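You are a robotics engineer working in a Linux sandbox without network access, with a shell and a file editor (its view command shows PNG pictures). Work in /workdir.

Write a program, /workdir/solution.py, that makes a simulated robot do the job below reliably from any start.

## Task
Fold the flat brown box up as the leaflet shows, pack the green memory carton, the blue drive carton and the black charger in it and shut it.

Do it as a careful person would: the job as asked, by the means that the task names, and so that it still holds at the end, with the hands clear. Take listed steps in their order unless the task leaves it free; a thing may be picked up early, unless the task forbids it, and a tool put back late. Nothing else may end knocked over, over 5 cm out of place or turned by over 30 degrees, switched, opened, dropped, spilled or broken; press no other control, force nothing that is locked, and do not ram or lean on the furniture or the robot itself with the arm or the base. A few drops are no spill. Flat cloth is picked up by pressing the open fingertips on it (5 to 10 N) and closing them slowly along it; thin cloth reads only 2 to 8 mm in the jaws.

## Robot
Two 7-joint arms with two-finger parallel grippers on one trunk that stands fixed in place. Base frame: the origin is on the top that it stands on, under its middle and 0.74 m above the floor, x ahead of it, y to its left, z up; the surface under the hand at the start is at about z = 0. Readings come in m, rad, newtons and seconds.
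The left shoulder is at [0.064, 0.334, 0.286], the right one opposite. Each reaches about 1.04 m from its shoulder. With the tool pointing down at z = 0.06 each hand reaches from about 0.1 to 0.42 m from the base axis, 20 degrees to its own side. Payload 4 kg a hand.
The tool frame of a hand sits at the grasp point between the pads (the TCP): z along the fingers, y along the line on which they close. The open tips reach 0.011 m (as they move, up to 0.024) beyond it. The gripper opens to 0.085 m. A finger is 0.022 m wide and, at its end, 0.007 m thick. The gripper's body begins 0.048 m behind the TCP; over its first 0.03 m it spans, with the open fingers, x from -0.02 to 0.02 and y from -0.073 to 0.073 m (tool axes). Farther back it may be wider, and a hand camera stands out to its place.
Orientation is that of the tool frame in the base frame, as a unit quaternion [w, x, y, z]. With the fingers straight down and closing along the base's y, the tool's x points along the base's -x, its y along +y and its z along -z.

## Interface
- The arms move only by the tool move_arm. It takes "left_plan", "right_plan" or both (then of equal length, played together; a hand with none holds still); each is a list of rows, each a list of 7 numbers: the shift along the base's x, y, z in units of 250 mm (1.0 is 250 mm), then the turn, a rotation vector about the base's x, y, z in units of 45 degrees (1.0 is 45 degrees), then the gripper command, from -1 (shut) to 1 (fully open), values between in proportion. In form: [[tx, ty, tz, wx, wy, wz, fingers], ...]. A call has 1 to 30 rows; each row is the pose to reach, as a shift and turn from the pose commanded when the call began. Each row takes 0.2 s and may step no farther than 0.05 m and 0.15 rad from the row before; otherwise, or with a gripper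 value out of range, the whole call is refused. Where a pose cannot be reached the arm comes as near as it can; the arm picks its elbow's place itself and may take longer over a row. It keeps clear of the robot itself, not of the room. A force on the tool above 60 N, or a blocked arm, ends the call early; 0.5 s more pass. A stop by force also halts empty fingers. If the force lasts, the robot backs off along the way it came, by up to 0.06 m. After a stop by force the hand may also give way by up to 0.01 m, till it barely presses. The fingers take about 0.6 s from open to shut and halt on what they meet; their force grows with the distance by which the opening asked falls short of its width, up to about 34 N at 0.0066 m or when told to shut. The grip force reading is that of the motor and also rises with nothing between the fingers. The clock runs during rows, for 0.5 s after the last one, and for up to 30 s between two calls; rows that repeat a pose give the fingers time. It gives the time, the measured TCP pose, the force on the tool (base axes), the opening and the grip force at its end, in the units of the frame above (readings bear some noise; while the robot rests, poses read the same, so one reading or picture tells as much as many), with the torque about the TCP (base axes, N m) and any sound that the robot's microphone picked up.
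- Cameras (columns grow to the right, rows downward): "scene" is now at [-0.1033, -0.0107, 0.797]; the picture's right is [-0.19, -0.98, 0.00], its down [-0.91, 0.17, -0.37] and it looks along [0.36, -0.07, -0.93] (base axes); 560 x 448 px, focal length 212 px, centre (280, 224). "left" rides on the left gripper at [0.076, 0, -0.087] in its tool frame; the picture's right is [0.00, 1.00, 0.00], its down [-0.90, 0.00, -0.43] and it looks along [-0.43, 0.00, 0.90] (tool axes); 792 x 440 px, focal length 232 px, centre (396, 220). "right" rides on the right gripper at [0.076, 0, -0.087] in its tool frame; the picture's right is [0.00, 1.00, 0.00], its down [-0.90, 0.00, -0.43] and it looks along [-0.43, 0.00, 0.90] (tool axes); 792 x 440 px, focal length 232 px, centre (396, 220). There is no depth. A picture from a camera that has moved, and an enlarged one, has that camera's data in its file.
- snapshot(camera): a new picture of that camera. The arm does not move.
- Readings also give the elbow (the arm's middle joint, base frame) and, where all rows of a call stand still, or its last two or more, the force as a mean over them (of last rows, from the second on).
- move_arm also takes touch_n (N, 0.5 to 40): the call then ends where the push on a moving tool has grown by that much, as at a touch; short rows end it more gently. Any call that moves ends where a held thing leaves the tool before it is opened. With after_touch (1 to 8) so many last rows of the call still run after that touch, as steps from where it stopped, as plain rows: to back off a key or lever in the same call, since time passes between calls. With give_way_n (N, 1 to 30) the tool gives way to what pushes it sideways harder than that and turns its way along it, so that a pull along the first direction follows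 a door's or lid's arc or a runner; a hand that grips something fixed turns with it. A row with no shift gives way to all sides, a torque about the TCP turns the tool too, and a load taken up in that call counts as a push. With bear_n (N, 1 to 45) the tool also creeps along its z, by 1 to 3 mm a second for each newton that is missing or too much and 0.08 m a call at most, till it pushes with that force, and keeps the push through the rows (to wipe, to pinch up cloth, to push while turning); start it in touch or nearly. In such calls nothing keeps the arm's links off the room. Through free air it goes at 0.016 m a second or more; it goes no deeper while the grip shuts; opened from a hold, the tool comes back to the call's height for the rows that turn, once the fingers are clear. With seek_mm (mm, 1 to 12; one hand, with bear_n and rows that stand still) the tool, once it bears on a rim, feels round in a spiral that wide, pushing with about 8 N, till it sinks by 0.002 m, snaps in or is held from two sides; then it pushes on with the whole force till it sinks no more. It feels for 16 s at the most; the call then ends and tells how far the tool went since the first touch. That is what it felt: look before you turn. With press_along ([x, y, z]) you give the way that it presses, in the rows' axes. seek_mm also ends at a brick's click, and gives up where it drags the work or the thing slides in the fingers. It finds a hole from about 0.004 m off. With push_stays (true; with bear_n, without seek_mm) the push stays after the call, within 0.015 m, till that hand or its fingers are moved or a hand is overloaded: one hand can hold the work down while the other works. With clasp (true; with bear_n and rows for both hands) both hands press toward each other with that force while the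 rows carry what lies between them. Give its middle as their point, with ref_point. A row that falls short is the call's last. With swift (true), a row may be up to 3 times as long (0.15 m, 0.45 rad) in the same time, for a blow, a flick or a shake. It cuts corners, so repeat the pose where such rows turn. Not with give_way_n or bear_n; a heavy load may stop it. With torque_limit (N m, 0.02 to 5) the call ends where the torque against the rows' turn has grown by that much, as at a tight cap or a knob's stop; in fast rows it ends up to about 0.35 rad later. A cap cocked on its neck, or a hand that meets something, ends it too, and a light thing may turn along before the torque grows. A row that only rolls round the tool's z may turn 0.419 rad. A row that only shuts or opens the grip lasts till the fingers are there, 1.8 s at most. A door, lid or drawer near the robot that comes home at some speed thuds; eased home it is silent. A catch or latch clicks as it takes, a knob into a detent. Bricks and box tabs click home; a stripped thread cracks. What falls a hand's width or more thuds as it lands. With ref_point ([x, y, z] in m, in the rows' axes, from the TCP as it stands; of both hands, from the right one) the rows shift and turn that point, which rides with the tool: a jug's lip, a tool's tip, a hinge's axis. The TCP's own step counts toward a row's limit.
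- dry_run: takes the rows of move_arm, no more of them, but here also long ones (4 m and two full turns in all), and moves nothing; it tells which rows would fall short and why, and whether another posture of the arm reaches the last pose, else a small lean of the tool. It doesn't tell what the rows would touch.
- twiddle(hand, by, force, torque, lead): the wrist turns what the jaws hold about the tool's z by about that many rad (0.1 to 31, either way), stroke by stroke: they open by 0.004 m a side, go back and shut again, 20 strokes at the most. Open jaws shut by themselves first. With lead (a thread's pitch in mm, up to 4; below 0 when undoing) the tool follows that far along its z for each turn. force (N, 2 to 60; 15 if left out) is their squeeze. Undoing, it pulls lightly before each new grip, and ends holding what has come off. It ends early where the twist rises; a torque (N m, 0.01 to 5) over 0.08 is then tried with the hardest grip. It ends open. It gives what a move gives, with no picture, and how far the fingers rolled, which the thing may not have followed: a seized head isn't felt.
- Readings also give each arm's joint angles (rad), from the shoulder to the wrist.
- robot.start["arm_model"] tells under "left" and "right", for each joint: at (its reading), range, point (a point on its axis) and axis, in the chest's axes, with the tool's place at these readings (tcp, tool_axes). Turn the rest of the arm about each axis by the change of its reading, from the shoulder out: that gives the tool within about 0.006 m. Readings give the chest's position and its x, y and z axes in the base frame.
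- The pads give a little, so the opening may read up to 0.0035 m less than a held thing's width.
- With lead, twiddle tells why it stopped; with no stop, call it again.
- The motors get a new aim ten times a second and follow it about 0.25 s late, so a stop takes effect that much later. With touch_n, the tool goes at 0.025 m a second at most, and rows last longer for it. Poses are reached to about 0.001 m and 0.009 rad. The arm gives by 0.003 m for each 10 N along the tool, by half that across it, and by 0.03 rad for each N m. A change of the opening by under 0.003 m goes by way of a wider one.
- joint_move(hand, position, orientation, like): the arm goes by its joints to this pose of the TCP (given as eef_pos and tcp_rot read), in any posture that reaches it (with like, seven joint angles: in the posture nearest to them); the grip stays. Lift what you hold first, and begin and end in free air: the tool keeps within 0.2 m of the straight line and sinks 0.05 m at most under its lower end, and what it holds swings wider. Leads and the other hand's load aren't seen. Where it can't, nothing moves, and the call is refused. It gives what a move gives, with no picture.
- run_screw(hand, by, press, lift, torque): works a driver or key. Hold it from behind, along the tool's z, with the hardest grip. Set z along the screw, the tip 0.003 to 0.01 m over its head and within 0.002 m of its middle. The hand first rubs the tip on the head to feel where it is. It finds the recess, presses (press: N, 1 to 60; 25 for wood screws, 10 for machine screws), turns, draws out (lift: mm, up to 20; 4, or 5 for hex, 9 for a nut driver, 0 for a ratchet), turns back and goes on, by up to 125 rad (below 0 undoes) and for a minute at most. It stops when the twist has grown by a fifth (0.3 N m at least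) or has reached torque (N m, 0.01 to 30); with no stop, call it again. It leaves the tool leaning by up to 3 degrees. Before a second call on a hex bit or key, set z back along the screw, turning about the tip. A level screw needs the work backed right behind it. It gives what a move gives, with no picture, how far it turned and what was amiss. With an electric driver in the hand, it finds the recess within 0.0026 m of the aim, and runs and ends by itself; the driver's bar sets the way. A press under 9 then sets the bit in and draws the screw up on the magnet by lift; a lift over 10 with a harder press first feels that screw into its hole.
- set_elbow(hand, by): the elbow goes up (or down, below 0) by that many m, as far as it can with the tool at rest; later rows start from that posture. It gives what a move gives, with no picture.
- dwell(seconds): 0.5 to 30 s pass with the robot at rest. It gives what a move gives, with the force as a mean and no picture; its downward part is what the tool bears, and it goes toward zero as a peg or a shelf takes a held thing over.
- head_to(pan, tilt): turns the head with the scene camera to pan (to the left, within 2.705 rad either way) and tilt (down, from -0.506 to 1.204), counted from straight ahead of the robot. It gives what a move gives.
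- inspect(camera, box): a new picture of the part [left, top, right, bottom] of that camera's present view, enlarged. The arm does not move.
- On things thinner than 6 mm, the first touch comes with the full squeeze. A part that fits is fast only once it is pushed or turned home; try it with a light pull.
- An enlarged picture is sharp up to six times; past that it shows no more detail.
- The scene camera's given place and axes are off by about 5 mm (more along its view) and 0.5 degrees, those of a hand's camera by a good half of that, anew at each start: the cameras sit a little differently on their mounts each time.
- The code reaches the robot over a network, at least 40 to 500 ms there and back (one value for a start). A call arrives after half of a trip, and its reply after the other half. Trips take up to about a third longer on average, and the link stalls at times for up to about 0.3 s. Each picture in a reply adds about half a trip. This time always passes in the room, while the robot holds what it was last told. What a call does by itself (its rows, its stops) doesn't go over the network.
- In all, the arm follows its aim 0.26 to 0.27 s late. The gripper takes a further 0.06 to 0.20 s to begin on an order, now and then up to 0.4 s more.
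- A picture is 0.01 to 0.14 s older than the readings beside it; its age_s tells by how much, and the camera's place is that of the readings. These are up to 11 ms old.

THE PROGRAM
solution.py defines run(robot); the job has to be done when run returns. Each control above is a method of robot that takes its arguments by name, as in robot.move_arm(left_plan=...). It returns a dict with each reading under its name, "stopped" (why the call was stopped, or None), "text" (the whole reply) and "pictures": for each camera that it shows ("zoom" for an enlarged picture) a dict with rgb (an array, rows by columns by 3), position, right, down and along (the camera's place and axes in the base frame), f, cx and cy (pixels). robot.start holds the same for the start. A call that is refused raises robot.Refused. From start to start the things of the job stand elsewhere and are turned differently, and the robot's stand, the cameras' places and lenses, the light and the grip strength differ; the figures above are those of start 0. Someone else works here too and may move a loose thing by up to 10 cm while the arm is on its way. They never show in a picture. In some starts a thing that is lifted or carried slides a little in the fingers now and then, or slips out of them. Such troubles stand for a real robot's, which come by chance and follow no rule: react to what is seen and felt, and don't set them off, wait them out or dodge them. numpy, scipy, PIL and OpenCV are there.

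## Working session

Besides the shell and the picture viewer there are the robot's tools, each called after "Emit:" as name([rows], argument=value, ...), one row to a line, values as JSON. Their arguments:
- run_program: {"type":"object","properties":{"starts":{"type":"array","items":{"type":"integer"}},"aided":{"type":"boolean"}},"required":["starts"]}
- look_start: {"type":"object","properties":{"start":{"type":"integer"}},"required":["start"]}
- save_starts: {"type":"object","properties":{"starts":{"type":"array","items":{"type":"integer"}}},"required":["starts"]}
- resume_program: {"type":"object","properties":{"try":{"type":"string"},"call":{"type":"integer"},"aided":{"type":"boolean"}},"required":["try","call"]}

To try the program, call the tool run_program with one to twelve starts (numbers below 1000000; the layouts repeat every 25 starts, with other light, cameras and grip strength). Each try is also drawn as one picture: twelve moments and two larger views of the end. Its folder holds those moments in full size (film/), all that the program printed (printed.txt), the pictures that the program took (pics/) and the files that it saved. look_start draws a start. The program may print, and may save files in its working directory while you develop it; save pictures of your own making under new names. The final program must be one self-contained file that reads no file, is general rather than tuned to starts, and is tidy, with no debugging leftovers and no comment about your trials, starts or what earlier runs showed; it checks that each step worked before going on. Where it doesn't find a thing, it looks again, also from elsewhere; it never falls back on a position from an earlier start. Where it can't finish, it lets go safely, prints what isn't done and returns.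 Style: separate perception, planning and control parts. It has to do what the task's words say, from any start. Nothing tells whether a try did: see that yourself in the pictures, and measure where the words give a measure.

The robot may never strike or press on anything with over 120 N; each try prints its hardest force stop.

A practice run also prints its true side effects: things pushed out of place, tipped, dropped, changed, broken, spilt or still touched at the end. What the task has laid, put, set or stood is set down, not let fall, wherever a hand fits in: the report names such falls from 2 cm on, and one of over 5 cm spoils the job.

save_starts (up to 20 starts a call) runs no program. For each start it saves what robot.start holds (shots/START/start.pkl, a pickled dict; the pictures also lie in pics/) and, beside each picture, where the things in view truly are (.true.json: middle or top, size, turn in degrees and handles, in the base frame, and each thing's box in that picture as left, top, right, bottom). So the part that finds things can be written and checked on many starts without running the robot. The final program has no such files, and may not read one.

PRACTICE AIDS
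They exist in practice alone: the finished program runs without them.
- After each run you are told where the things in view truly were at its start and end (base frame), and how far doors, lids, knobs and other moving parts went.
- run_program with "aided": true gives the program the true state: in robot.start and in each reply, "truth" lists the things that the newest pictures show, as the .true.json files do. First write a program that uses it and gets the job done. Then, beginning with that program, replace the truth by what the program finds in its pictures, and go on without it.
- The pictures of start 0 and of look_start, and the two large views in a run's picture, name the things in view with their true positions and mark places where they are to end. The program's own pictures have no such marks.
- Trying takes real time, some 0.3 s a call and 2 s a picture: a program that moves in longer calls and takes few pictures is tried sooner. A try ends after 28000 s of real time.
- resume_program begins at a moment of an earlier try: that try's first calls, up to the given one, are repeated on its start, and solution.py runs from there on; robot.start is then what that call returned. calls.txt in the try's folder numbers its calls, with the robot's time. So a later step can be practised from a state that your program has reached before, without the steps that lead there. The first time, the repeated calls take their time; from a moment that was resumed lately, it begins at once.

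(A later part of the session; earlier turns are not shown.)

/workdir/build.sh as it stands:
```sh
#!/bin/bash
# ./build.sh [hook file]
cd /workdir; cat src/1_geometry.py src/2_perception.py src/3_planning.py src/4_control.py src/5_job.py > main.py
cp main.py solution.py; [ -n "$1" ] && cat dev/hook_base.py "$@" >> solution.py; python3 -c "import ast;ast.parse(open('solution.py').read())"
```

View /tmp/v.png

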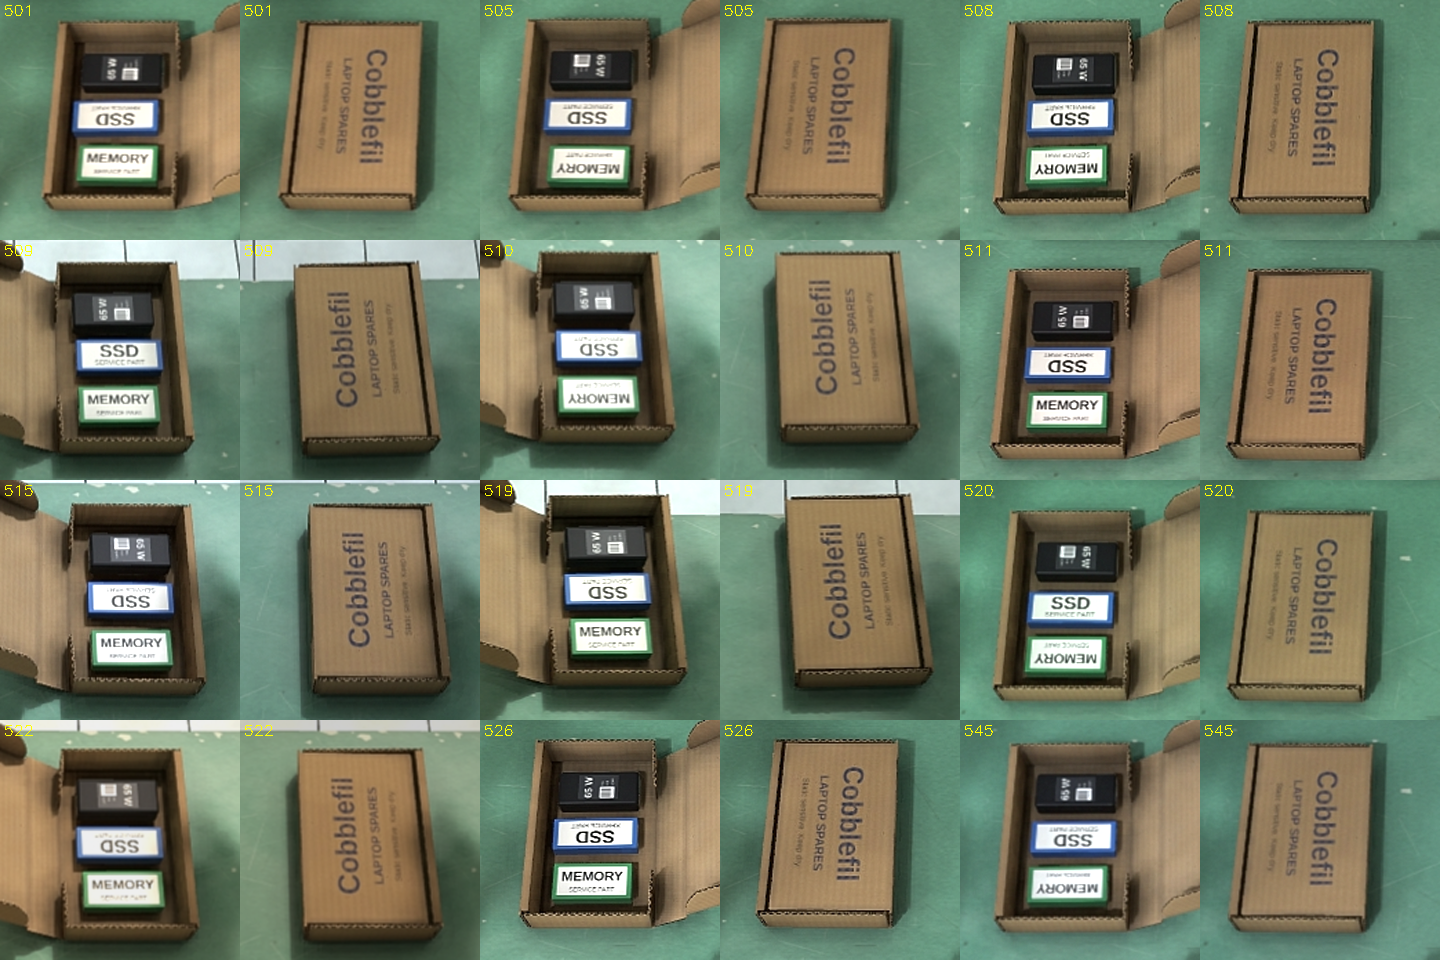

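```bash
cd /workdir && cp solution.py /tmp/sol_before.py && ./build.sh && cmp solution.py /tmp/sol_before.py && echo same && diff -rq src dev/src_080; wc solution.py; ls
```

```text
same
  2279  12306 107157 solution.py
build.sh
dev
lg.sh
main.py
pics
r.sh
runs
shots
sl.sh
solution.py
src
start0
```

Emit:
run_program(starts=[500,502,503,504,507,512,513,516,518,521,523,524])

```text
start 500: the program ran to its end; ended at 1083 s after 453 calls; force stops 0; side effects: none; picture: runs/081_start500/film.png
truly, at the start (base frame, m): flat brown box middle [0.151, -0.158, 0.002], turned -84.0 degrees; green memory carton middle [0.135, 0.138, 0.009], turned 39.0 degrees; flat brown box inside top [0.153, -0.158, 0.003], turned -84.0 degrees; blue drive carton middle [0.324, 0.077, 0.009], turned -166.0 degrees; black charger middle [0.165, -0.354, 0.012], turned -40.0 degrees; hole punch lever middle [0.52, -0.592, 0.058], turned to -0.0 degrees (shut 0.0, open 16.0); hole punch middle [0.53, -0.59, 0.019], turned -82.0 degrees; rubber stamp middle [0.56, -0.45, 0.039], turned -110.0 degrees; leaflet middle [0.533, -0.134, 0.133], turned -87.0 degrees; flat brown box lid flap middle [0.402, -0.131, 0.002], turned to 0.0 degrees (shut 90.0, open 0.0); flat brown box lid middle [0.323, -0.139, 0.002], turned to -0.0 degrees (shut 90.0, open 0.0); flat brown box left lid wing middle [0.314, -0.026, 0.002], turned to 0.0 degrees (shut 90.0, open 0.0); flat brown box right lid wing middle [0.338, -0.252, 0.002], turned to 0.0 degrees (shut 90.0, open 0.0); flat brown box back wall middle [0.24, -0.148, 0.002], turned to -0.0 degrees (shut 90.0, open 0.0); flat brown box left back ear middle [0.226, -0.025, 0.002], turned to 0.0 degrees (shut 90.0, open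 0.0); flat brown box right back ear middle [0.253, -0.272, 0.002], turned to 0.0 degrees (shut 90.0, open 0.0)
truly, at the end (base frame, m): flat brown box inside top [0.252, 0.117, 0.003], turned 180.0 degrees; flat brown box wall top middle [0.252, 0.182, 0.047], turned to 90.0 degrees (shut 90.0, open 0.0); flat brown box front wall middle [0.252, 0.186, 0.024], turned to 89.3 degrees (shut 90.0, open 0.0); flat brown box inner wall middle [0.252, 0.179, 0.024], turned to 89.1 degrees (shut 90.0, open 0.0); flat brown box lid flap middle [0.252, 0.174, 0.026], turned to 85.7 degrees (shut 90.0, open 0.0); small screwdriver middle [0.231, 0.439, 0.076], turned -90.0 degrees; flat brown box left lid wing middle [0.349, 0.114, 0.028], turned to 90.5 degrees (shut 90.0, open 0.0); flat brown box left side middle [0.354, 0.119, 0.024], turned to 90.1 degrees (shut 90.0, open 0.0); leaflet middle [0.533, -0.134, 0.133], turned -87.0 degrees; flat brown box lid middle [0.252, 0.112, 0.045], turned to 93.9 degrees (shut 90.0, open 0.0); duct tape middle [0.53, 0.31, 0.024], turned -90.0 degrees; screwdriver stand middle [0.23, 0.44, 0.023], turned -90.0 degrees; flat brown box back wall middle [0.252, 0.051, 0.024], turned to 87.3 degrees (shut 90.0, open 0.0); flat brown box right lid wing middle [0.156, 0.114, 0.028], turned to 92.8 degrees (shut 90.0, open 0.0); flat brown box right side middle [0.151, 0.119, 0.024], turned to 89.6 degrees (shut 90.0, open 0.0); rubber stamp middle [0.56, -0.45, 0.039], turned -110.0 degrees
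truly, parts that move: hole punch lever turns from 0 (shut) to 16 (open) degrees: -0 at the start, -0 to -0 on the way, -0 at the end; flat brown box lid flap turns from 90 (shut) to 0 (open) degrees: 0 at the start, 0 to 112.6 on the way, 85.7 at the end; flat brown box lid turns from 90 (shut) to 0 (open) degrees: -0 at the start, -0.1 to 93.9 on the way, 93.9 at the end; flat brown box left lid wing turns from 90 (shut) to 0 (open) degrees: 0 at the start, -0.1 to 153.4 on the way, 90.5 at the end; flat brown box right lid wing turns from 90 (shut) to 0 (open) degrees: 0 at the start, -0.1 to 157.1 on the way, 92.8 at the end; flat brown box back wall turns from 90 (shut) to 0 (open) degrees: -0 at the start, -0.2 to 90.6 on the way, 87.3 at the end; flat brown box left back ear turns from 90 (shut) to 0 (open) degrees: 0 at the start, -5.1 to 151.5 on the way, 89.4 at the end; flat brown box right back ear turns from 90 (shut) to 0 (open) degrees: 0 at the start, -7.4 to 152.4 on the way, 89.4 at the end
The box is folded, packed and shut.

start 502: the program ran to its end; ended at 1023 s after 469 calls; force stops 0; side effects: none; picture: runs/081_start502/film.png
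truly, at the start (base frame, m): flat brown box middle [0.181, 0.152, 0.002], turned 93.0 degrees; green memory carton middle [0.194, -0.069, 0.009], turned 22.0 degrees; flat brown box inside top [0.179, 0.152, 0.003], turned 93.0 degrees; blue drive carton middle [0.041, -0.128, 0.009], turned -160.0 degrees; black charger middle [0.224, 0.357, 0.012], turned -81.0 degrees; flat brown box left front ear middle [0.278, 0.032, 0.002], turned to -0.0 degrees (shut 90.0, open 0.0); flat brown box inner wall middle [0.321, 0.159, 0.002], turned to 0.0 degrees (shut 90.0, open 0.0); flat brown box wall top middle [0.296, 0.157, 0.002], turned to -0.0 degrees (shut 90.0, open 0.0); flat brown box front wall middle [0.27, 0.156, 0.002], turned to -0.0 degrees (shut 90.0, open 0.0); flat brown box left side middle [0.187, 0.028, 0.002], turned to 0.0 degrees (shut 90.0, open 0.0); flat brown box right front ear middle [0.266, 0.28, 0.002], turned to -0.0 degrees (shut 90.0, open 0.0); flat brown box left back ear middle [0.098, 0.023, 0.002], turned to 0.0 degrees (shut 90.0, open 0.0); flat brown box right side middle [0.174, 0.276, 0.002], turned to 0.0 degrees (shut 90.0, open 0.0); flat brown box back wall middle [0.091, 0.147, 0.002], turned to -0.0 degrees (shut 90.0, open 0.0)
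truly, at the end (base frame, m): flat brown box inside top [0.26, -0.122, 0.003], turned 4.0 degrees; flat brown box wall top middle [0.265, -0.187, 0.047], turned to 89.5 degrees (shut 90.0, open 0.0); flat brown box front wall middle [0.265, -0.191, 0.024], turned to 89.3 degrees (shut 90.0, open 0.0); flat brown box inner wall middle [0.265, -0.183, 0.025], turned to 89.6 degrees (shut 90.0, open 0.0); flat brown box lid flap middle [0.264, -0.179, 0.026], turned to 85.6 degrees (shut 90.0, open 0.0); flat brown box right lid wing middle [0.357, -0.112, 0.028], turned to 89.3 degrees (shut 90.0, open 0.0); flat brown box right side middle [0.362, -0.117, 0.024], turned to 89.8 degrees (shut 90.0, open 0.0); flat brown box lid middle [0.26, -0.117, 0.045], turned to 93.9 degrees (shut 90.0, open 0.0); flat brown box right back ear middle [0.332, -0.055, 0.024], turned to 89.4 degrees (shut 90.0, open 0.0); flat brown box back wall middle [0.256, -0.056, 0.024], turned to 87.3 degrees (shut 90.0, open 0.0); flat brown box left lid wing middle [0.165, -0.126, 0.028], turned to 94.5 degrees (shut 90.0, open 0.0); flat brown box left side middle [0.159, -0.131, 0.024], turned to 89.6 degrees (shut 90.0, open 0.0); screw rack middle [0.19, -0.455, 0.007], turned 90.0 degrees; screwdriver stand middle [0.07, -0.44, 0.023], turned 90.0 degrees
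truly, parts that move: flat brown box left front ear turns from 90 (shut) to 0 (open) degrees: -0 at the start, -3.9 to 146.6 on the way, 89.6 at the end; flat brown box inner wall turns from 90 (shut) to 0 (open) degrees: 0 at the start, -5.5 to 107 on the way, 89.6 at the end; flat brown box wall top turns from 90 (shut) to 0 (open) degrees: -0 at the start, -0 to 98.6 on the way, 89.5 at the end; flat brown box front wall turns from 90 (shut) to 0 (open) degrees: -0 at the start, -0 to 91.1 on the way, 89.3 at the end; flat brown box left side turns from 90 (shut) to 0 (open) degrees: 0 at the start, 0 to 136.3 on the way, 89.6 at the end; flat brown box right front ear turns from 90 (shut) to 0 (open) degrees: -0 at the start, -8.8 to 142.4 on the way, 89.6 at the end; flat brown box left back ear turns from 90 (shut) to 0 (open) degrees: 0 at the start, -3.9 to 151.4 on the way, 89.4 at the end; flat brown box right side turns from 90 (shut) to 0 (open) degrees: 0 at the start, 0 to 138.6 on the way, 89.8 at the end
fold up the back wall: the back wall stands at 0 degrees
pack the black charger: the black charger does not lie as it did
pack the black charger: the black charger does not lie as it did
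The box is folded, packed and shut.

start 503: the program ran to its end; ended at 908 s after 452 calls; force stops 0; side effects: none; picture: runs/081_start503/film.png
truly, at the start (base frame, m): flat brown box middle [0.271, -0.031, 0.002], turned 80.0 degrees; green memory carton middle [0.016, -0.199, 0.009], turned -125.0 degrees; flat brown box inside top [0.269, -0.03, 0.003], turned 80.0 degrees; blue drive carton middle [0.168, -0.406, 0.009], turned -4.0 degrees; black charger middle [0.204, 0.31, 0.012], turned 174.0 degrees; flat brown box inner wall middle [0.409, -0.055, 0.002], turned to -0.0 degrees (shut 90.0, open 0.0); flat brown box wall top middle [0.384, -0.051, 0.002], turned to -0.0 degrees (shut 90.0, open 0.0); flat brown box right front ear middle [0.383, 0.075, 0.002], turned to -0.0 degrees (shut 90.0, open 0.0); flat brown box front wall middle [0.359, -0.046, 0.002], turned to -0.0 degrees (shut 90.0, open 0.0); flat brown box left front ear middle [0.339, -0.169, 0.002], turned to -0.0 degrees (shut 90.0, open 0.0); flat brown box right side middle [0.293, 0.091, 0.002], turned to 0.0 degrees (shut 90.0, open 0.0)
truly, at the end (base frame, m): flat brown box middle [0.251, -0.122, 0.002], turned 0.0 degrees; flat brown box inside top [0.251, -0.12, 0.003], turned 0.0 degrees; flat brown box wall top middle [0.251, -0.185, 0.047], turned to 89.4 degrees (shut 90.0, open 0.0); flat brown box front wall middle [0.251, -0.189, 0.024], turned to 89.3 degrees (shut 90.0, open 0.0); flat brown box inner wall middle [0.251, -0.181, 0.025], turned to 89.7 degrees (shut 90.0, open 0.0); flat brown box lid flap middle [0.251, -0.177, 0.022], turned to 83.9 degrees (shut 90.0, open 0.0); flat brown box right side middle [0.352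, -0.121, 0.024], turned to 90.2 degrees (shut 90.0, open 0.0); flat brown box right lid wing middle [0.347, -0.116, 0.026], turned to 92.5 degrees (shut 90.0, open 0.0); flat brown box lid middle [0.251, -0.115, 0.043], turned to 95.6 degrees (shut 90.0, open 0.0); flat brown box back wall middle [0.25, -0.054, 0.024], turned to 87.4 degrees (shut 90.0, open 0.0); flat brown box left lid wing middle [0.155, -0.117, 0.026], turned to 94.3 degrees (shut 90.0, open 0.0); flat brown box left side middle [0.149, -0.122, 0.024], turned to 89.7 degrees (shut 90.0, open 0.0); screw rack middle [0.24, -0.605, 0.007], turned 90.0 degrees; small screwdriver middle [0.12, -0.589, 0.076], turned 90.0 degrees; screwdriver stand middle [0.12, -0.59, 0.023], turned 90.0 degrees
truly, parts that move: flat brown box inner wall turns from 90 (shut) to 0 (open) degrees: -0 at the start, -6.2 to 110 on the way, 89.7 at the end; flat brown box wall top turns from 90 (shut) to 0 (open) degrees: -0 at the start, -0 to 99.1 on the way, 89.4 at the end; flat brown box right front ear turns from 90 (shut) to 0 (open) degrees: -0 at the start, -7 to 147.7 on the way, 89.6 at the end; flat brown box front wall turns from 90 (shut) to 0 (open) degrees: -0 at the start, -0.1 to 92.5 on the way, 89.3 at the end; flat brown box left front ear turns from 90 (shut) to 0 (open) degrees: -0 at the start, -4.1 to 146 on the way, 89.6 at the end; flat brown box right side turns from 90 (shut) to 0 (open) degrees: 0 at the start, 0 to 137.8 on the way, 90.2 at the end; flat brown box left side turns from 90 (shut) to 0 (open) degrees: 0 at the start, -0.1 to 136.4 on the way, 89.7 at the end; flat brown box right back ear turns from 90 (shut) to 0 (open) degrees: 0 at the start, -6.9 to 150.3 on the way, 89.4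 at the end
fold the lid flap: the lid flap stands at 2 degrees
The box is folded, packed and shut.

start 504: the program ran to its end; ended at 601 s after 270 calls; force stops 0; side effects: spares box inner is still touched; picture: runs/081_start504/film.png
truly, at the start (base frame, m): flat brown box middle [0.233, -0.025, 0.002], turned 65.0 degrees; green memory carton middle [0.158, -0.255, 0.009], turned 99.0 degrees; flat brown box inside top [0.231, -0.024, 0.003], turned 65.0 degrees; blue drive carton middle [0.012, -0.2, 0.009], turned -10.0 degrees; black charger middle [0.285, 0.199, 0.012], turned 32.0 degrees; flat brown box right front ear middle [0.369, 0.048, 0.002], turned to -0.0 degrees (shut 90.0, open 0.0); flat brown box inner wall middle [0.36, -0.085, 0.002], turned to 0.0 degrees (shut 90.0, open 0.0); flat brown box right side middle [0.286, 0.087, 0.002], turned to 0.0 degrees (shut 90.0, open 0.0); flat brown box wall top middle [0.337, -0.074, 0.002], turned to -0.0 degrees (shut 90.0, open 0.0); screw rack middle [0.24, -0.605, 0.007], turned 90.0 degrees; flat brown box front wall middle [0.313, -0.063, 0.002], turned to -0.0 degrees (shut 90.0, open 0.0); flat brown box left front ear middle [0.263, -0.176, 0.002], turned to -0.0 degrees (shut 90.0, open 0.0); small screwdriver middle [0.12, -0.589, 0.076], turned 90.0 degrees
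truly, at the end (base frame, m): flat brown box middle [0.36, -0.195, 0.079], turned 2.0 degrees; green memory carton middle [0.3, -0.379, 0.009], turned 90.0 degrees; flat brown box inside top [0.36, -0.193, 0.081], turned 2.0 degrees; blue drive carton middle [0.349, -0.444, 0.009], turned -89.0 degrees; black charger middle [0.335, -0.527, 0.012], turned 90.0 degrees; flat brown box inner wall middle [0.342, -0.275, 0.16], turned to -0.7 degrees (shut 90.0, open 0.0); flat brown box wall top middle [0.348, -0.28, 0.136], turned to 40.9 degrees (shut 90.0, open 0.0); flat brown box front wall middle [0.353, -0.27, 0.114], turned to 48.5 degrees (shut 90.0, open 0.0); flat brown box right front ear middle [0.426, -0.25, 0.138], turned to 86.2 degrees (shut 90.0, open 0.0); flat brown box left front ear middle [0.276, -0.256, 0.101], turned to 83.0 degrees (shut 90.0, open 0.0); flat brown box right side middle [0.457, -0.187, 0.126], turned to 80.6 degrees (shut 90.0, open 0.0); flat brown box left side middle [0.252, -0.192, 0.076], turned to 80.2 degrees (shut 90.0, open 0.0); flat brown box right back ear middle [0.433, -0.122, 0.109], turned to 83.3 degrees (shut 90.0, open 0.0); flat brown box left back ear middle [0.277, -0.125, 0.07], turned to 81.0 degrees (shut 90.0, open 0.0); flat brown box back wall middle [0.362, -0.108, 0.06], turned to 0.2 degrees (shut 90.0, open 0.0); flat brown box lid flap middle [0.367, 0.052, 0.025], turned to -0.0 degrees (shut 90.0, open 0.0)
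truly, parts that move: flat brown box right front ear turns from 90 (shut) to 0 (open) degrees: -0 at the start, -2.4 to 148.2 on the way, 86.2 at the end; flat brown box inner wall turns from 90 (shut) to 0 (open) degrees: 0 at the start, -6.1 to 14.7 on the way, -0.7 at the end; flat brown box right side turns from 90 (shut) to 0 (open) degrees: 0 at the start, 0 to 135.6 on the way, 80.6 at the end; flat brown box wall top turns from 90 (shut) to 0 (open) degrees: -0 at the start, -0 to 93.8 on the way, 40.9 at the end; flat brown box front wall turns from 90 (shut) to 0 (open) degrees: -0 at the start, -0 to 97.7 on the way, 48.5 at the end; flat brown box left front ear turns from 90 (shut) to 0 (open) degrees: -0 at the start, -1.9 to 142.9 on the way, 83 at the end; flat brown box right back ear turns from 90 (shut) to 0 (open) degrees: 0 at the start, -2.4 to 153.2 on the way, 83.3 at the end; flat brown box left side turns from 90 (shut) to 0 (open) degrees: 0 at the start, 0 to 135.3 on the way, 80.2 at the end
roll the inner wall over and latch it: the inner wall did not come up against the front wall
roll the inner wall over and latch it: the box does not look as it should
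roll the inner wall over and latch it: the box does not look as it should
roll the inner wall over and latch it: the box does not look as it should
roll the inner wall over and latch it: the box does not look as it should
roll the inner wall over and latch it: the box does not look as it should
Not done: roll the inner wall over and latch it; fold up the back wall; fold the right lid wing; fold the left lid wing; fold the lid flap; stand the box on its base; pack the green memory carton; pack the blue drive carton; pack the black charger; shut the lid.

start 507: the program ran to its end; ended at 954 s after 438 calls; force stops 0; side effects: none; picture: runs/081_start507/film.png
truly, at the start (base frame, m): flat brown box middle [0.209, 0.06, 0.002], turned 96.0 degrees; green memory carton middle [0.183, -0.207, 0.009], turned -156.0 degrees; flat brown box inside top [0.207, 0.06, 0.003], turned 96.0 degrees; blue drive carton middle [0.061, -0.209, 0.009], turned -80.0 degrees; black charger middle [0.19, 0.451, 0.012], turned -146.0 degrees; flat brown box left front ear middle [0.313, -0.053, 0.002], turned to -0.0 degrees (shut 90.0, open 0.0); flat brown box inner wall middle [0.349, 0.075, 0.002], turned to -0.0 degrees (shut 90.0, open 0.0); flat brown box right front ear middle [0.287, 0.193, 0.002], turned to -0.0 degrees (shut 90.0, open 0.0); flat brown box wall top middle [0.324, 0.072, 0.002], turned to -0.0 degrees (shut 90.0, open 0.0); flat brown box left side middle [0.222, -0.063, 0.002], turned to 0.0 degrees (shut 90.0, open 0.0); flat brown box front wall middle [0.298, 0.07, 0.002], turned to -0.0 degrees (shut 90.0, open 0.0); flat brown box left back ear middle [0.134, -0.072, 0.002], turned to 0.0 degrees (shut 90.0, open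 0.0); flat brown box right side middle [0.196, 0.184, 0.002], turned to 0.0 degrees (shut 90.0, open 0.0)
truly, at the end (base frame, m): flat brown box middle [0.261, -0.122, 0.002], turned 2.0 degrees; flat brown box inside top [0.261, -0.121, 0.003], turned 2.0 degrees; flat brown box wall top middle [0.263, -0.186, 0.046], turned to 91.5 degrees (shut 90.0, open 0.0); flat brown box front wall middle [0.263, -0.189, 0.024], turned to 89.4 degrees (shut 90.0, open 0.0); flat brown box lid flap middle [0.263, -0.178, 0.027], turned to 86.3 degrees (shut 90.0, open 0.0); flat brown box inner wall middle [0.263, -0.182, 0.024], turned to 87.6 degrees (shut 90.0, open 0.0); flat brown box right lid wing middle [0.357, -0.115, 0.029], turned to 94.0 degrees (shut 90.0, open 0.0); flat brown box right side middle [0.362, -0.119, 0.024], turned to 90.2 degrees (shut 90.0, open 0.0); flat brown box lid middle [0.261, -0.115, 0.046], turned to 93.2 degrees (shut 90.0, open 0.0); flat brown box back wall middle [0.259, -0.055, 0.024], turned to 87.2 degrees (shut 90.0, open 0.0); flat brown box left lid wing middle [0.166, -0.121, 0.029], turned to 96.5 degrees (shut 90.0, open 0.0); flat brown box left side middle [0.159, -0.126, 0.024], turned to 89.5 degrees (shut 90.0, open 0.0); screw rack middle [0.19, -0.455, 0.007], turned 90.0 degrees; screwdriver stand middle [0.07, -0.44, 0.023], turned 90.0 degrees
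truly, parts that move: flat brown box left front ear turns from 90 (shut) to 0 (open) degrees: -0 at the start, -9.4 to 147.3 on the way, 89.6 at the end; flat brown box inner wall turns from 90 (shut) to 0 (open) degrees: -0 at the start, -7.2 to 111 on the way, 87.6 at the end; flat brown box right front ear turns from 90 (shut) to 0 (open) degrees: -0 at the start, -4.9 to 152.2 on the way, 89.6 at the end; flat brown box wall top turns from 90 (shut) to 0 (open) degrees: -0 at the start, -0 to 99 on the way, 91.5 at the end; flat brown box left side turns from 90 (shut) to 0 (open) degrees: 0 at the start, 0 to 139 on the way, 89.5 at the end; flat brown box front wall turns from 90 (shut) to 0 (open) degrees: -0 at the start, -0.1 to 92.6 on the way, 89.4 at the end; flat brown box left back ear turns from 90 (shut) to 0 (open) degrees: 0 at the start, -9.4 to 149.6 on the way, 89.4 at the end; flat brown box right side turns from 90 (shut) to 0 (open) degrees: 0 at the start, 0 to 136.8 on the way, 90.2 at the end
clear the bench: a move was stopped: stopped in row 7 (left hand): the held thing left the tool; the commanded pose is now the measured one
The box is folded, packed and shut.

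start 512: the program ran to its end; ended at 1025 s after 444 calls; force stops 0; side effects: none; picture: runs/081_start512/film.png
truly, at the start (base frame, m): flat brown box middle [0.213, 0.012, 0.002], turned 103.0 degrees; green memory carton middle [0.285, -0.314, 0.009], turned -96.0 degrees; flat brown box inside top [0.211, 0.012, 0.003], turned 103.0 degrees; blue drive carton middle [-0.006, -0.224, 0.009], turned -120.0 degrees; black charger middle [0.32, 0.247, 0.012], turned 25.0 degrees; flat brown box inner wall middle [0.35, 0.044, 0.002], turned to 0.0 degrees (shut 90.0, open 0.0); flat brown box wall top middle [0.325, 0.038, 0.002], turned to -0.0 degrees (shut 90.0, open 0.0); flat brown box front wall middle [0.3, 0.032, 0.002], turned to -0.0 degrees (shut 90.0, open 0.0); flat brown box right front ear middle [0.275, 0.153, 0.002], turned to -0.0 degrees (shut 90.0, open 0.0); flat brown box left front ear middle [0.33, -0.088, 0.002], turned to -0.0 degrees (shut 90.0, open 0.0); flat brown box right side middle [0.185, 0.133, 0.002], turned to 0.0 degrees (shut 90.0, open 0.0); flat brown box left side middle [0.241, -0.109, 0.002], turned to 0.0 degrees (shut 90.0, open 0.0); bracket screw middle [0.24, -0.557, 0.014], turned 90.0 degrees; flat brown box back wall middle [0.126, -0.008, 0.002], turned to -0.0 degrees (shut 90.0, open 0.0); flat brown box right back ear middle [0.099, 0.113, 0.002], turned to 0.0 degrees (shut 90.0, open 0.0); bracket screw middle [0.24, -0.589, 0.014], turned 90.0 degrees
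truly, at the end (base frame, m): flat brown box inside top [0.248, -0.121, 0.003], turned 1.0 degrees; flat brown box wall top middle [0.249, -0.186, 0.047], turned to 88.8 degrees (shut 90.0, open 0.0); flat brown box front wall middle [0.249, -0.19, 0.024], turned to 89.3 degrees (shut 90.0, open 0.0); flat brown box lid flap middle [0.249, -0.178, 0.027], turned to 86.3 degrees (shut 90.0, open 0.0); flat brown box inner wall middle [0.249, -0.182, 0.025], turned to 90.3 degrees (shut 90.0, open 0.0); flat brown box right lid wing middle [0.344, -0.116, 0.029], turned to 91.0 degrees (shut 90.0, open 0.0); flat brown box right side middle [0.349, -0.121, 0.024], turned to 89.9 degrees (shut 90.0, open 0.0); flat brown box lid middle [0.248, -0.116, 0.046], turned to 93.3 degrees (shut 90.0, open 0.0); flat brown box back wall middle [0.246, -0.055, 0.024], turned to 87.2 degrees (shut 90.0, open 0.0); flat brown box left lid wing middle [0.15, -0.12, 0.029], turned to 89.3 degrees (shut 90.0, open 0.0); flat brown box left side middle [0.146, -0.125, 0.024], turned to 89.5 degrees (shut 90.0, open 0.0); screw rack middle [0.24, -0.605, 0.007], turned 90.0 degrees; small screwdriver middle [0.12, -0.589, 0.076], turned 90.0 degrees; screwdriver stand middle [0.12, -0.59, 0.023], turned 90.0 degrees
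truly, parts that move: flat brown box inner wall turns from 90 (shut) to 0 (open) degrees: 0 at the start, -6 to 109 on the way, 90.3 at the end; flat brown box wall top turns from 90 (shut) to 0 (open) degrees: -0 at the start, -0 to 98.7 on the way, 88.8 at the end; flat brown box front wall turns from 90 (shut) to 0 (open) degrees: -0 at the start, -0 to 91.4 on the way, 89.3 at the end; flat brown box right front ear turns from 90 (shut) to 0 (open) degrees: -0 at the start, -4.2 to 147.6 on the way, 89.6 at the end; flat brown box left front ear turns from 90 (shut) to 0 (open) degrees: -0 at the start, -6.7 to 148.8 on the way, 89.6 at the end; flat brown box right side turns from 90 (shut) to 0 (open) degrees: 0 at the start, 0 to 136.4 on the way, 89.9 at the end; flat brown box left side turns from 90 (shut) to 0 (open) degrees: 0 at the start, 0 to 137.6 on the way, 89.5 at the end; flat brown box back wall turns from 90 (shut) to 0 (open) degrees: -0 at the start, -0.3 to 90.6 on the way, 87.2 at the end
The box is folded, packed and shut.

start 513: the program ran to its end; ended at 868 s after 448 calls; force stops 0; side effects: none; picture: runs/081_start513/film.png
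truly, at the start (base frame, m): flat brown box middle [0.218, 0.1, 0.002], turned 119.0 degrees; green memory carton middle [0.207, -0.195, 0.009], turned -79.0 degrees; flat brown box inside top [0.216, 0.1, 0.003], turned 119.0 degrees; blue drive carton middle [0.007, -0.196, 0.009], turned 171.0 degrees; black charger middle [0.209, 0.35, 0.012], turned 156.0 degrees; flat brown box left front ear middle [0.359, 0.037, 0.002], turned to -0.0 degrees (shut 90.0, open 0.0); flat brown box left side middle [0.279, -0.008, 0.002], turned to 0.0 degrees (shut 90.0, open 0.0); flat brown box left back ear middle [0.201, -0.051, 0.002], turned to 0.0 degrees (shut 90.0, open 0.0); flat brown box front wall middle [0.296, 0.144, 0.002], turned to -0.0 degrees (shut 90.0, open 0.0); flat brown box wall top middle [0.319, 0.157, 0.002], turned to -0.0 degrees (shut 90.0, open 0.0); flat brown box inner wall middle [0.341, 0.169, 0.002], turned to -0.0 degrees (shut 90.0, open 0.0); flat brown box back wall middle [0.14, 0.057, 0.002], turned to -0.0 degrees (shut 90.0, open 0.0); flat brown box left lid wing middle [0.12, -0.085, 0.002], turned to 0.0 degrees (shut 90.0, open 0.0); flat brown box right front ear middle [0.238, 0.253, 0.002], turned to -0.0 degrees (shut 90.0, open 0.0); flat brown box lid middle [0.067, 0.016, 0.002], turned to -0.0 degrees (shut 90.0, open 0.0); flat brown box right side middle [0.157, 0.209, 0.002], turned to 0.0 degrees (shut 90.0, open 0.0)
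truly, at the end (base frame, m): flat brown box inside top [0.255, -0.114, 0.003], turned 1.0 degrees; flat brown box wall top middle [0.257, -0.179, 0.047], turned to 90.7 degrees (shut 90.0, open 0.0); flat brown box front wall middle [0.257, -0.183, 0.024], turned to 89.3 degrees (shut 90.0, open 0.0); flat brown box inner wall middle [0.257, -0.175, 0.024], turned to 88.4 degrees (shut 90.0, open 0.0); flat brown box lid flap middle [0.256, -0.171, 0.022], turned to 84.3 degrees (shut 90.0, open 0.0); flat brown box right side middle [0.357, -0.113, 0.024], turned to 90.1 degrees (shut 90.0, open 0.0); flat brown box right lid wing middle [0.352, -0.109, 0.026], turned to 91.1 degrees (shut 90.0, open 0.0); flat brown box lid middle [0.255, -0.109, 0.043], turned to 95.3 degrees (shut 90.0, open 0.0); flat brown box back wall middle [0.254, -0.048, 0.024], turned to 87.7 degrees (shut 90.0, open 0.0); flat brown box left lid wing middle [0.159, -0.113, 0.026], turned to 93.6 degrees (shut 90.0, open 0.0); flat brown box left side middle [0.154, -0.118, 0.024], turned to 89.7 degrees (shut 90.0, open 0.0); screw rack middle [0.19, -0.455, 0.007], turned 90.0 degrees; screwdriver stand middle [0.07, -0.44, 0.023], turned 90.0 degrees
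truly, parts that move: flat brown box left front ear turns from 90 (shut) to 0 (open) degrees: -0 at the start, -7.7 to 149.1 on the way, 89.6 at the end; flat brown box left side turns from 90 (shut) to 0 (open) degrees: 0 at the start, 0 to 138.1 on the way, 89.7 at the end; flat brown box left back ear turns from 90 (shut) to 0 (open) degrees: 0 at the start, -7.7 to 150.5 on the way, 89.4 at the end; flat brown box front wall turns from 90 (shut) to 0 (open) degrees: -0 at the start, -0.1 to 92 on the way, 89.3 at the end; flat brown box wall top turns from 90 (shut) to 0 (open) degrees: -0 at the start, -0 to 99.1 on the way, 90.7 at the end; flat brown box inner wall turns from 90 (shut) to 0 (open) degrees: -0 at the start, -6.4 to 110.5 on the way, 88.4 at the end; flat brown box back wall turns from 90 (shut) to 0 (open) degrees: -0 at the start, -0.4 to 90.6 on the way, 87.7 at the end; flat brown box left lid wing turns from 90 (shut) to 0 (open) degrees: 0 at the start, 0 to 159.8 on the way, 93.6 at the end
raise the front wall: the edge of the card did not go into the jaws
The box is folded, packed and shut.

start 516: the program ran to its end; ended at 938 s after 443 calls; force stops 0; side effects: none; picture: runs/081_start516/film.png
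truly, at the start (base frame, m): flat brown box middle [0.248, -0.078, 0.002], turned 62.0 degrees; green memory carton middle [0.166, -0.291, 0.009], turned -49.0 degrees; flat brown box inside top [0.247, -0.077, 0.003], turned 62.0 degrees; blue drive carton middle [0.009, -0.194, 0.009], turned -44.0 degrees; black charger middle [0.197, 0.227, 0.012], turned 13.0 degrees; flat brown box right front ear middle [0.387, -0.011, 0.002], turned to -0.0 degrees (shut 90.0, open 0.0); flat brown box right side middle [0.306, 0.032, 0.002], turned to 0.0 degrees (shut 90.0, open 0.0); flat brown box front wall middle [0.327, -0.119, 0.002], turned to -0.0 degrees (shut 90.0, open 0.0); flat brown box right back ear middle [0.227, 0.073, 0.002], turned to 0.0 degrees (shut 90.0, open 0.0); flat brown box wall top middle [0.35, -0.131, 0.002], turned to -0.0 degrees (shut 90.0, open 0.0); flat brown box inner wall middle [0.373, -0.143, 0.002], turned to -0.0 degrees (shut 90.0, open 0.0); screw rack middle [0.24, -0.605, 0.007], turned 90.0 degrees; flat brown box back wall middle [0.169, -0.037, 0.002], turned to -0.0 degrees (shut 90.0, open 0.0); flat brown box right lid wing middle [0.145, 0.104, 0.002], turned to 0.0 degrees (shut 90.0, open 0.0); small screwdriver middle [0.12, -0.589, 0.076], turned 90.0 degrees; flat brown box left front ear middle [0.272, -0.231, 0.002], turned to -0.0 degrees (shut 90.0, open 0.0)
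truly, at the end (base frame, m): flat brown box middle [0.253, -0.118, 0.002], turned 0.0 degrees; flat brown box inside top [0.253, -0.117, 0.003], turned 0.0 degrees; flat brown box wall top middle [0.253, -0.182, 0.047], turned to 89.5 degrees (shut 90.0, open 0.0); flat brown box front wall middle [0.253, -0.185, 0.024], turned to 89.3 degrees (shut 90.0, open 0.0); flat brown box inner wall middle [0.253, -0.178, 0.025], turned to 89.6 degrees (shut 90.0, open 0.0); flat brown box lid flap middle [0.253, -0.174, 0.022], turned to 86.1 degrees (shut 90.0, open 0.0); flat brown box right side middle [0.355, -0.118, 0.024], turned to 90.1 degrees (shut 90.0, open 0.0); flat brown box right lid wing middle [0.349, -0.114, 0.026], turned to 92.9 degrees (shut 90.0, open 0.0); flat brown box lid middle [0.253, -0.113, 0.043], turned to 93.9 degrees (shut 90.0, open 0.0); flat brown box back wall middle [0.253, -0.052, 0.024], turned to 89.2 degrees (shut 90.0, open 0.0); flat brown box left lid wing middle [0.157, -0.115, 0.026], turned to 91.7 degrees (shut 90.0, open 0.0); flat brown box left side middle [0.152, -0.119, 0.024], turned to 89.5 degrees (shut 90.0, open 0.0); screw rack middle [0.24, -0.605, 0.007], turned 90.0 degrees; small screwdriver middle [0.12, -0.589, 0.076], turned 90.0 degrees; screwdriver stand middle [0.12, -0.59, 0.023], turned 90.0 degrees
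truly, parts that move: flat brown box right front ear turns from 90 (shut) to 0 (open) degrees: -0 at the start, -4.4 to 147.3 on the way, 89.6 at the end; flat brown box right side turns from 90 (shut) to 0 (open) degrees: 0 at the start, 0 to 136.5 on the way, 90.1 at the end; flat brown box front wall turns from 90 (shut) to 0 (open) degrees: -0 at the start, -0.1 to 91.3 on the way, 89.3 at the end; flat brown box right back ear turns from 90 (shut) to 0 (open) degrees: 0 at the start, -4.3 to 151.9 on the way, 89.5 at the end; flat brown box wall top turns from 90 (shut) to 0 (open) degrees: -0 at the start, -0 to 99.1 on the way, 89.5 at the end; flat brown box inner wall turns from 90 (shut) to 0 (open) degrees: -0 at the start, -6.2 to 108.3 on the way, 89.6 at the end; flat brown box back wall turns from 90 (shut) to 0 (open) degrees: -0 at the start, -0.2 to 90.6 on the way, 89.2 at the end; flat brown box right lid wing turns from 90 (shut) to 0 (open) degrees: 0 at the start, 0 to 157.6 on the way, 92.9 at the end
clear the bench: a move was stopped: stopped in row 9 (right hand): the held thing left the tool; the commanded pose is now the measured one
pack the black charger: a move was stopped: stopped in row 10 (right hand): the held thing left the tool; the commanded pose is now the measured one
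The box is folded, packed and shut.

start 518: the program ran to its end; ended at 982 s after 464 calls; force stops 0; side effects: none; picture: runs/081_start518/film.png
truly, at the start (base frame, m): flat brown box middle [0.156, -0.06, 0.002], turned -95.0 degrees; green memory carton middle [0.163, 0.216, 0.009], turned 134.0 degrees; flat brown box inside top [0.157, -0.06, 0.003], turned -95.0 degrees; blue drive carton middle [0.175, 0.363, 0.009], turned 102.0 degrees; black charger middle [0.169, -0.266, 0.012], turned -64.0 degrees; leaflet middle [0.532, -0.069, 0.133], turned -92.0 degrees; duct tape middle [0.53, 0.41, 0.024], turned -90.0 degrees; flat brown box lid flap middle [0.407, -0.082, 0.002], turned to 0.0 degrees (shut 90.0, open 0.0); rubber stamp middle [0.56, -0.35, 0.039], turned -110.0 degrees; flat brown box right lid wing middle [0.321, -0.189, 0.002], turned to 0.0 degrees (shut 90.0, open 0.0); flat brown box lid middle [0.328, -0.075, 0.002], turned to -0.0 degrees (shut 90.0, open 0.0); flat brown box left lid wing middle [0.341, 0.038, 0.002], turned to 0.0 degrees (shut 90.0, open 0.0); hole punch lever middle [0.52, -0.492, 0.058], turned to -0.0 degrees (shut 0.0, open 16.0); flat brown box right back ear middle [0.233, -0.191, 0.002], turned to 0.0 degrees (shut 90.0, open 0.0); flat brown box back wall middle [0.244, -0.068, 0.002], turned to -0.0 degrees (shut 90.0, open 0.0); flat brown box left back ear middle [0.254, 0.056, 0.002], turned to 0.0 degrees (shut 90.0, open 0.0)
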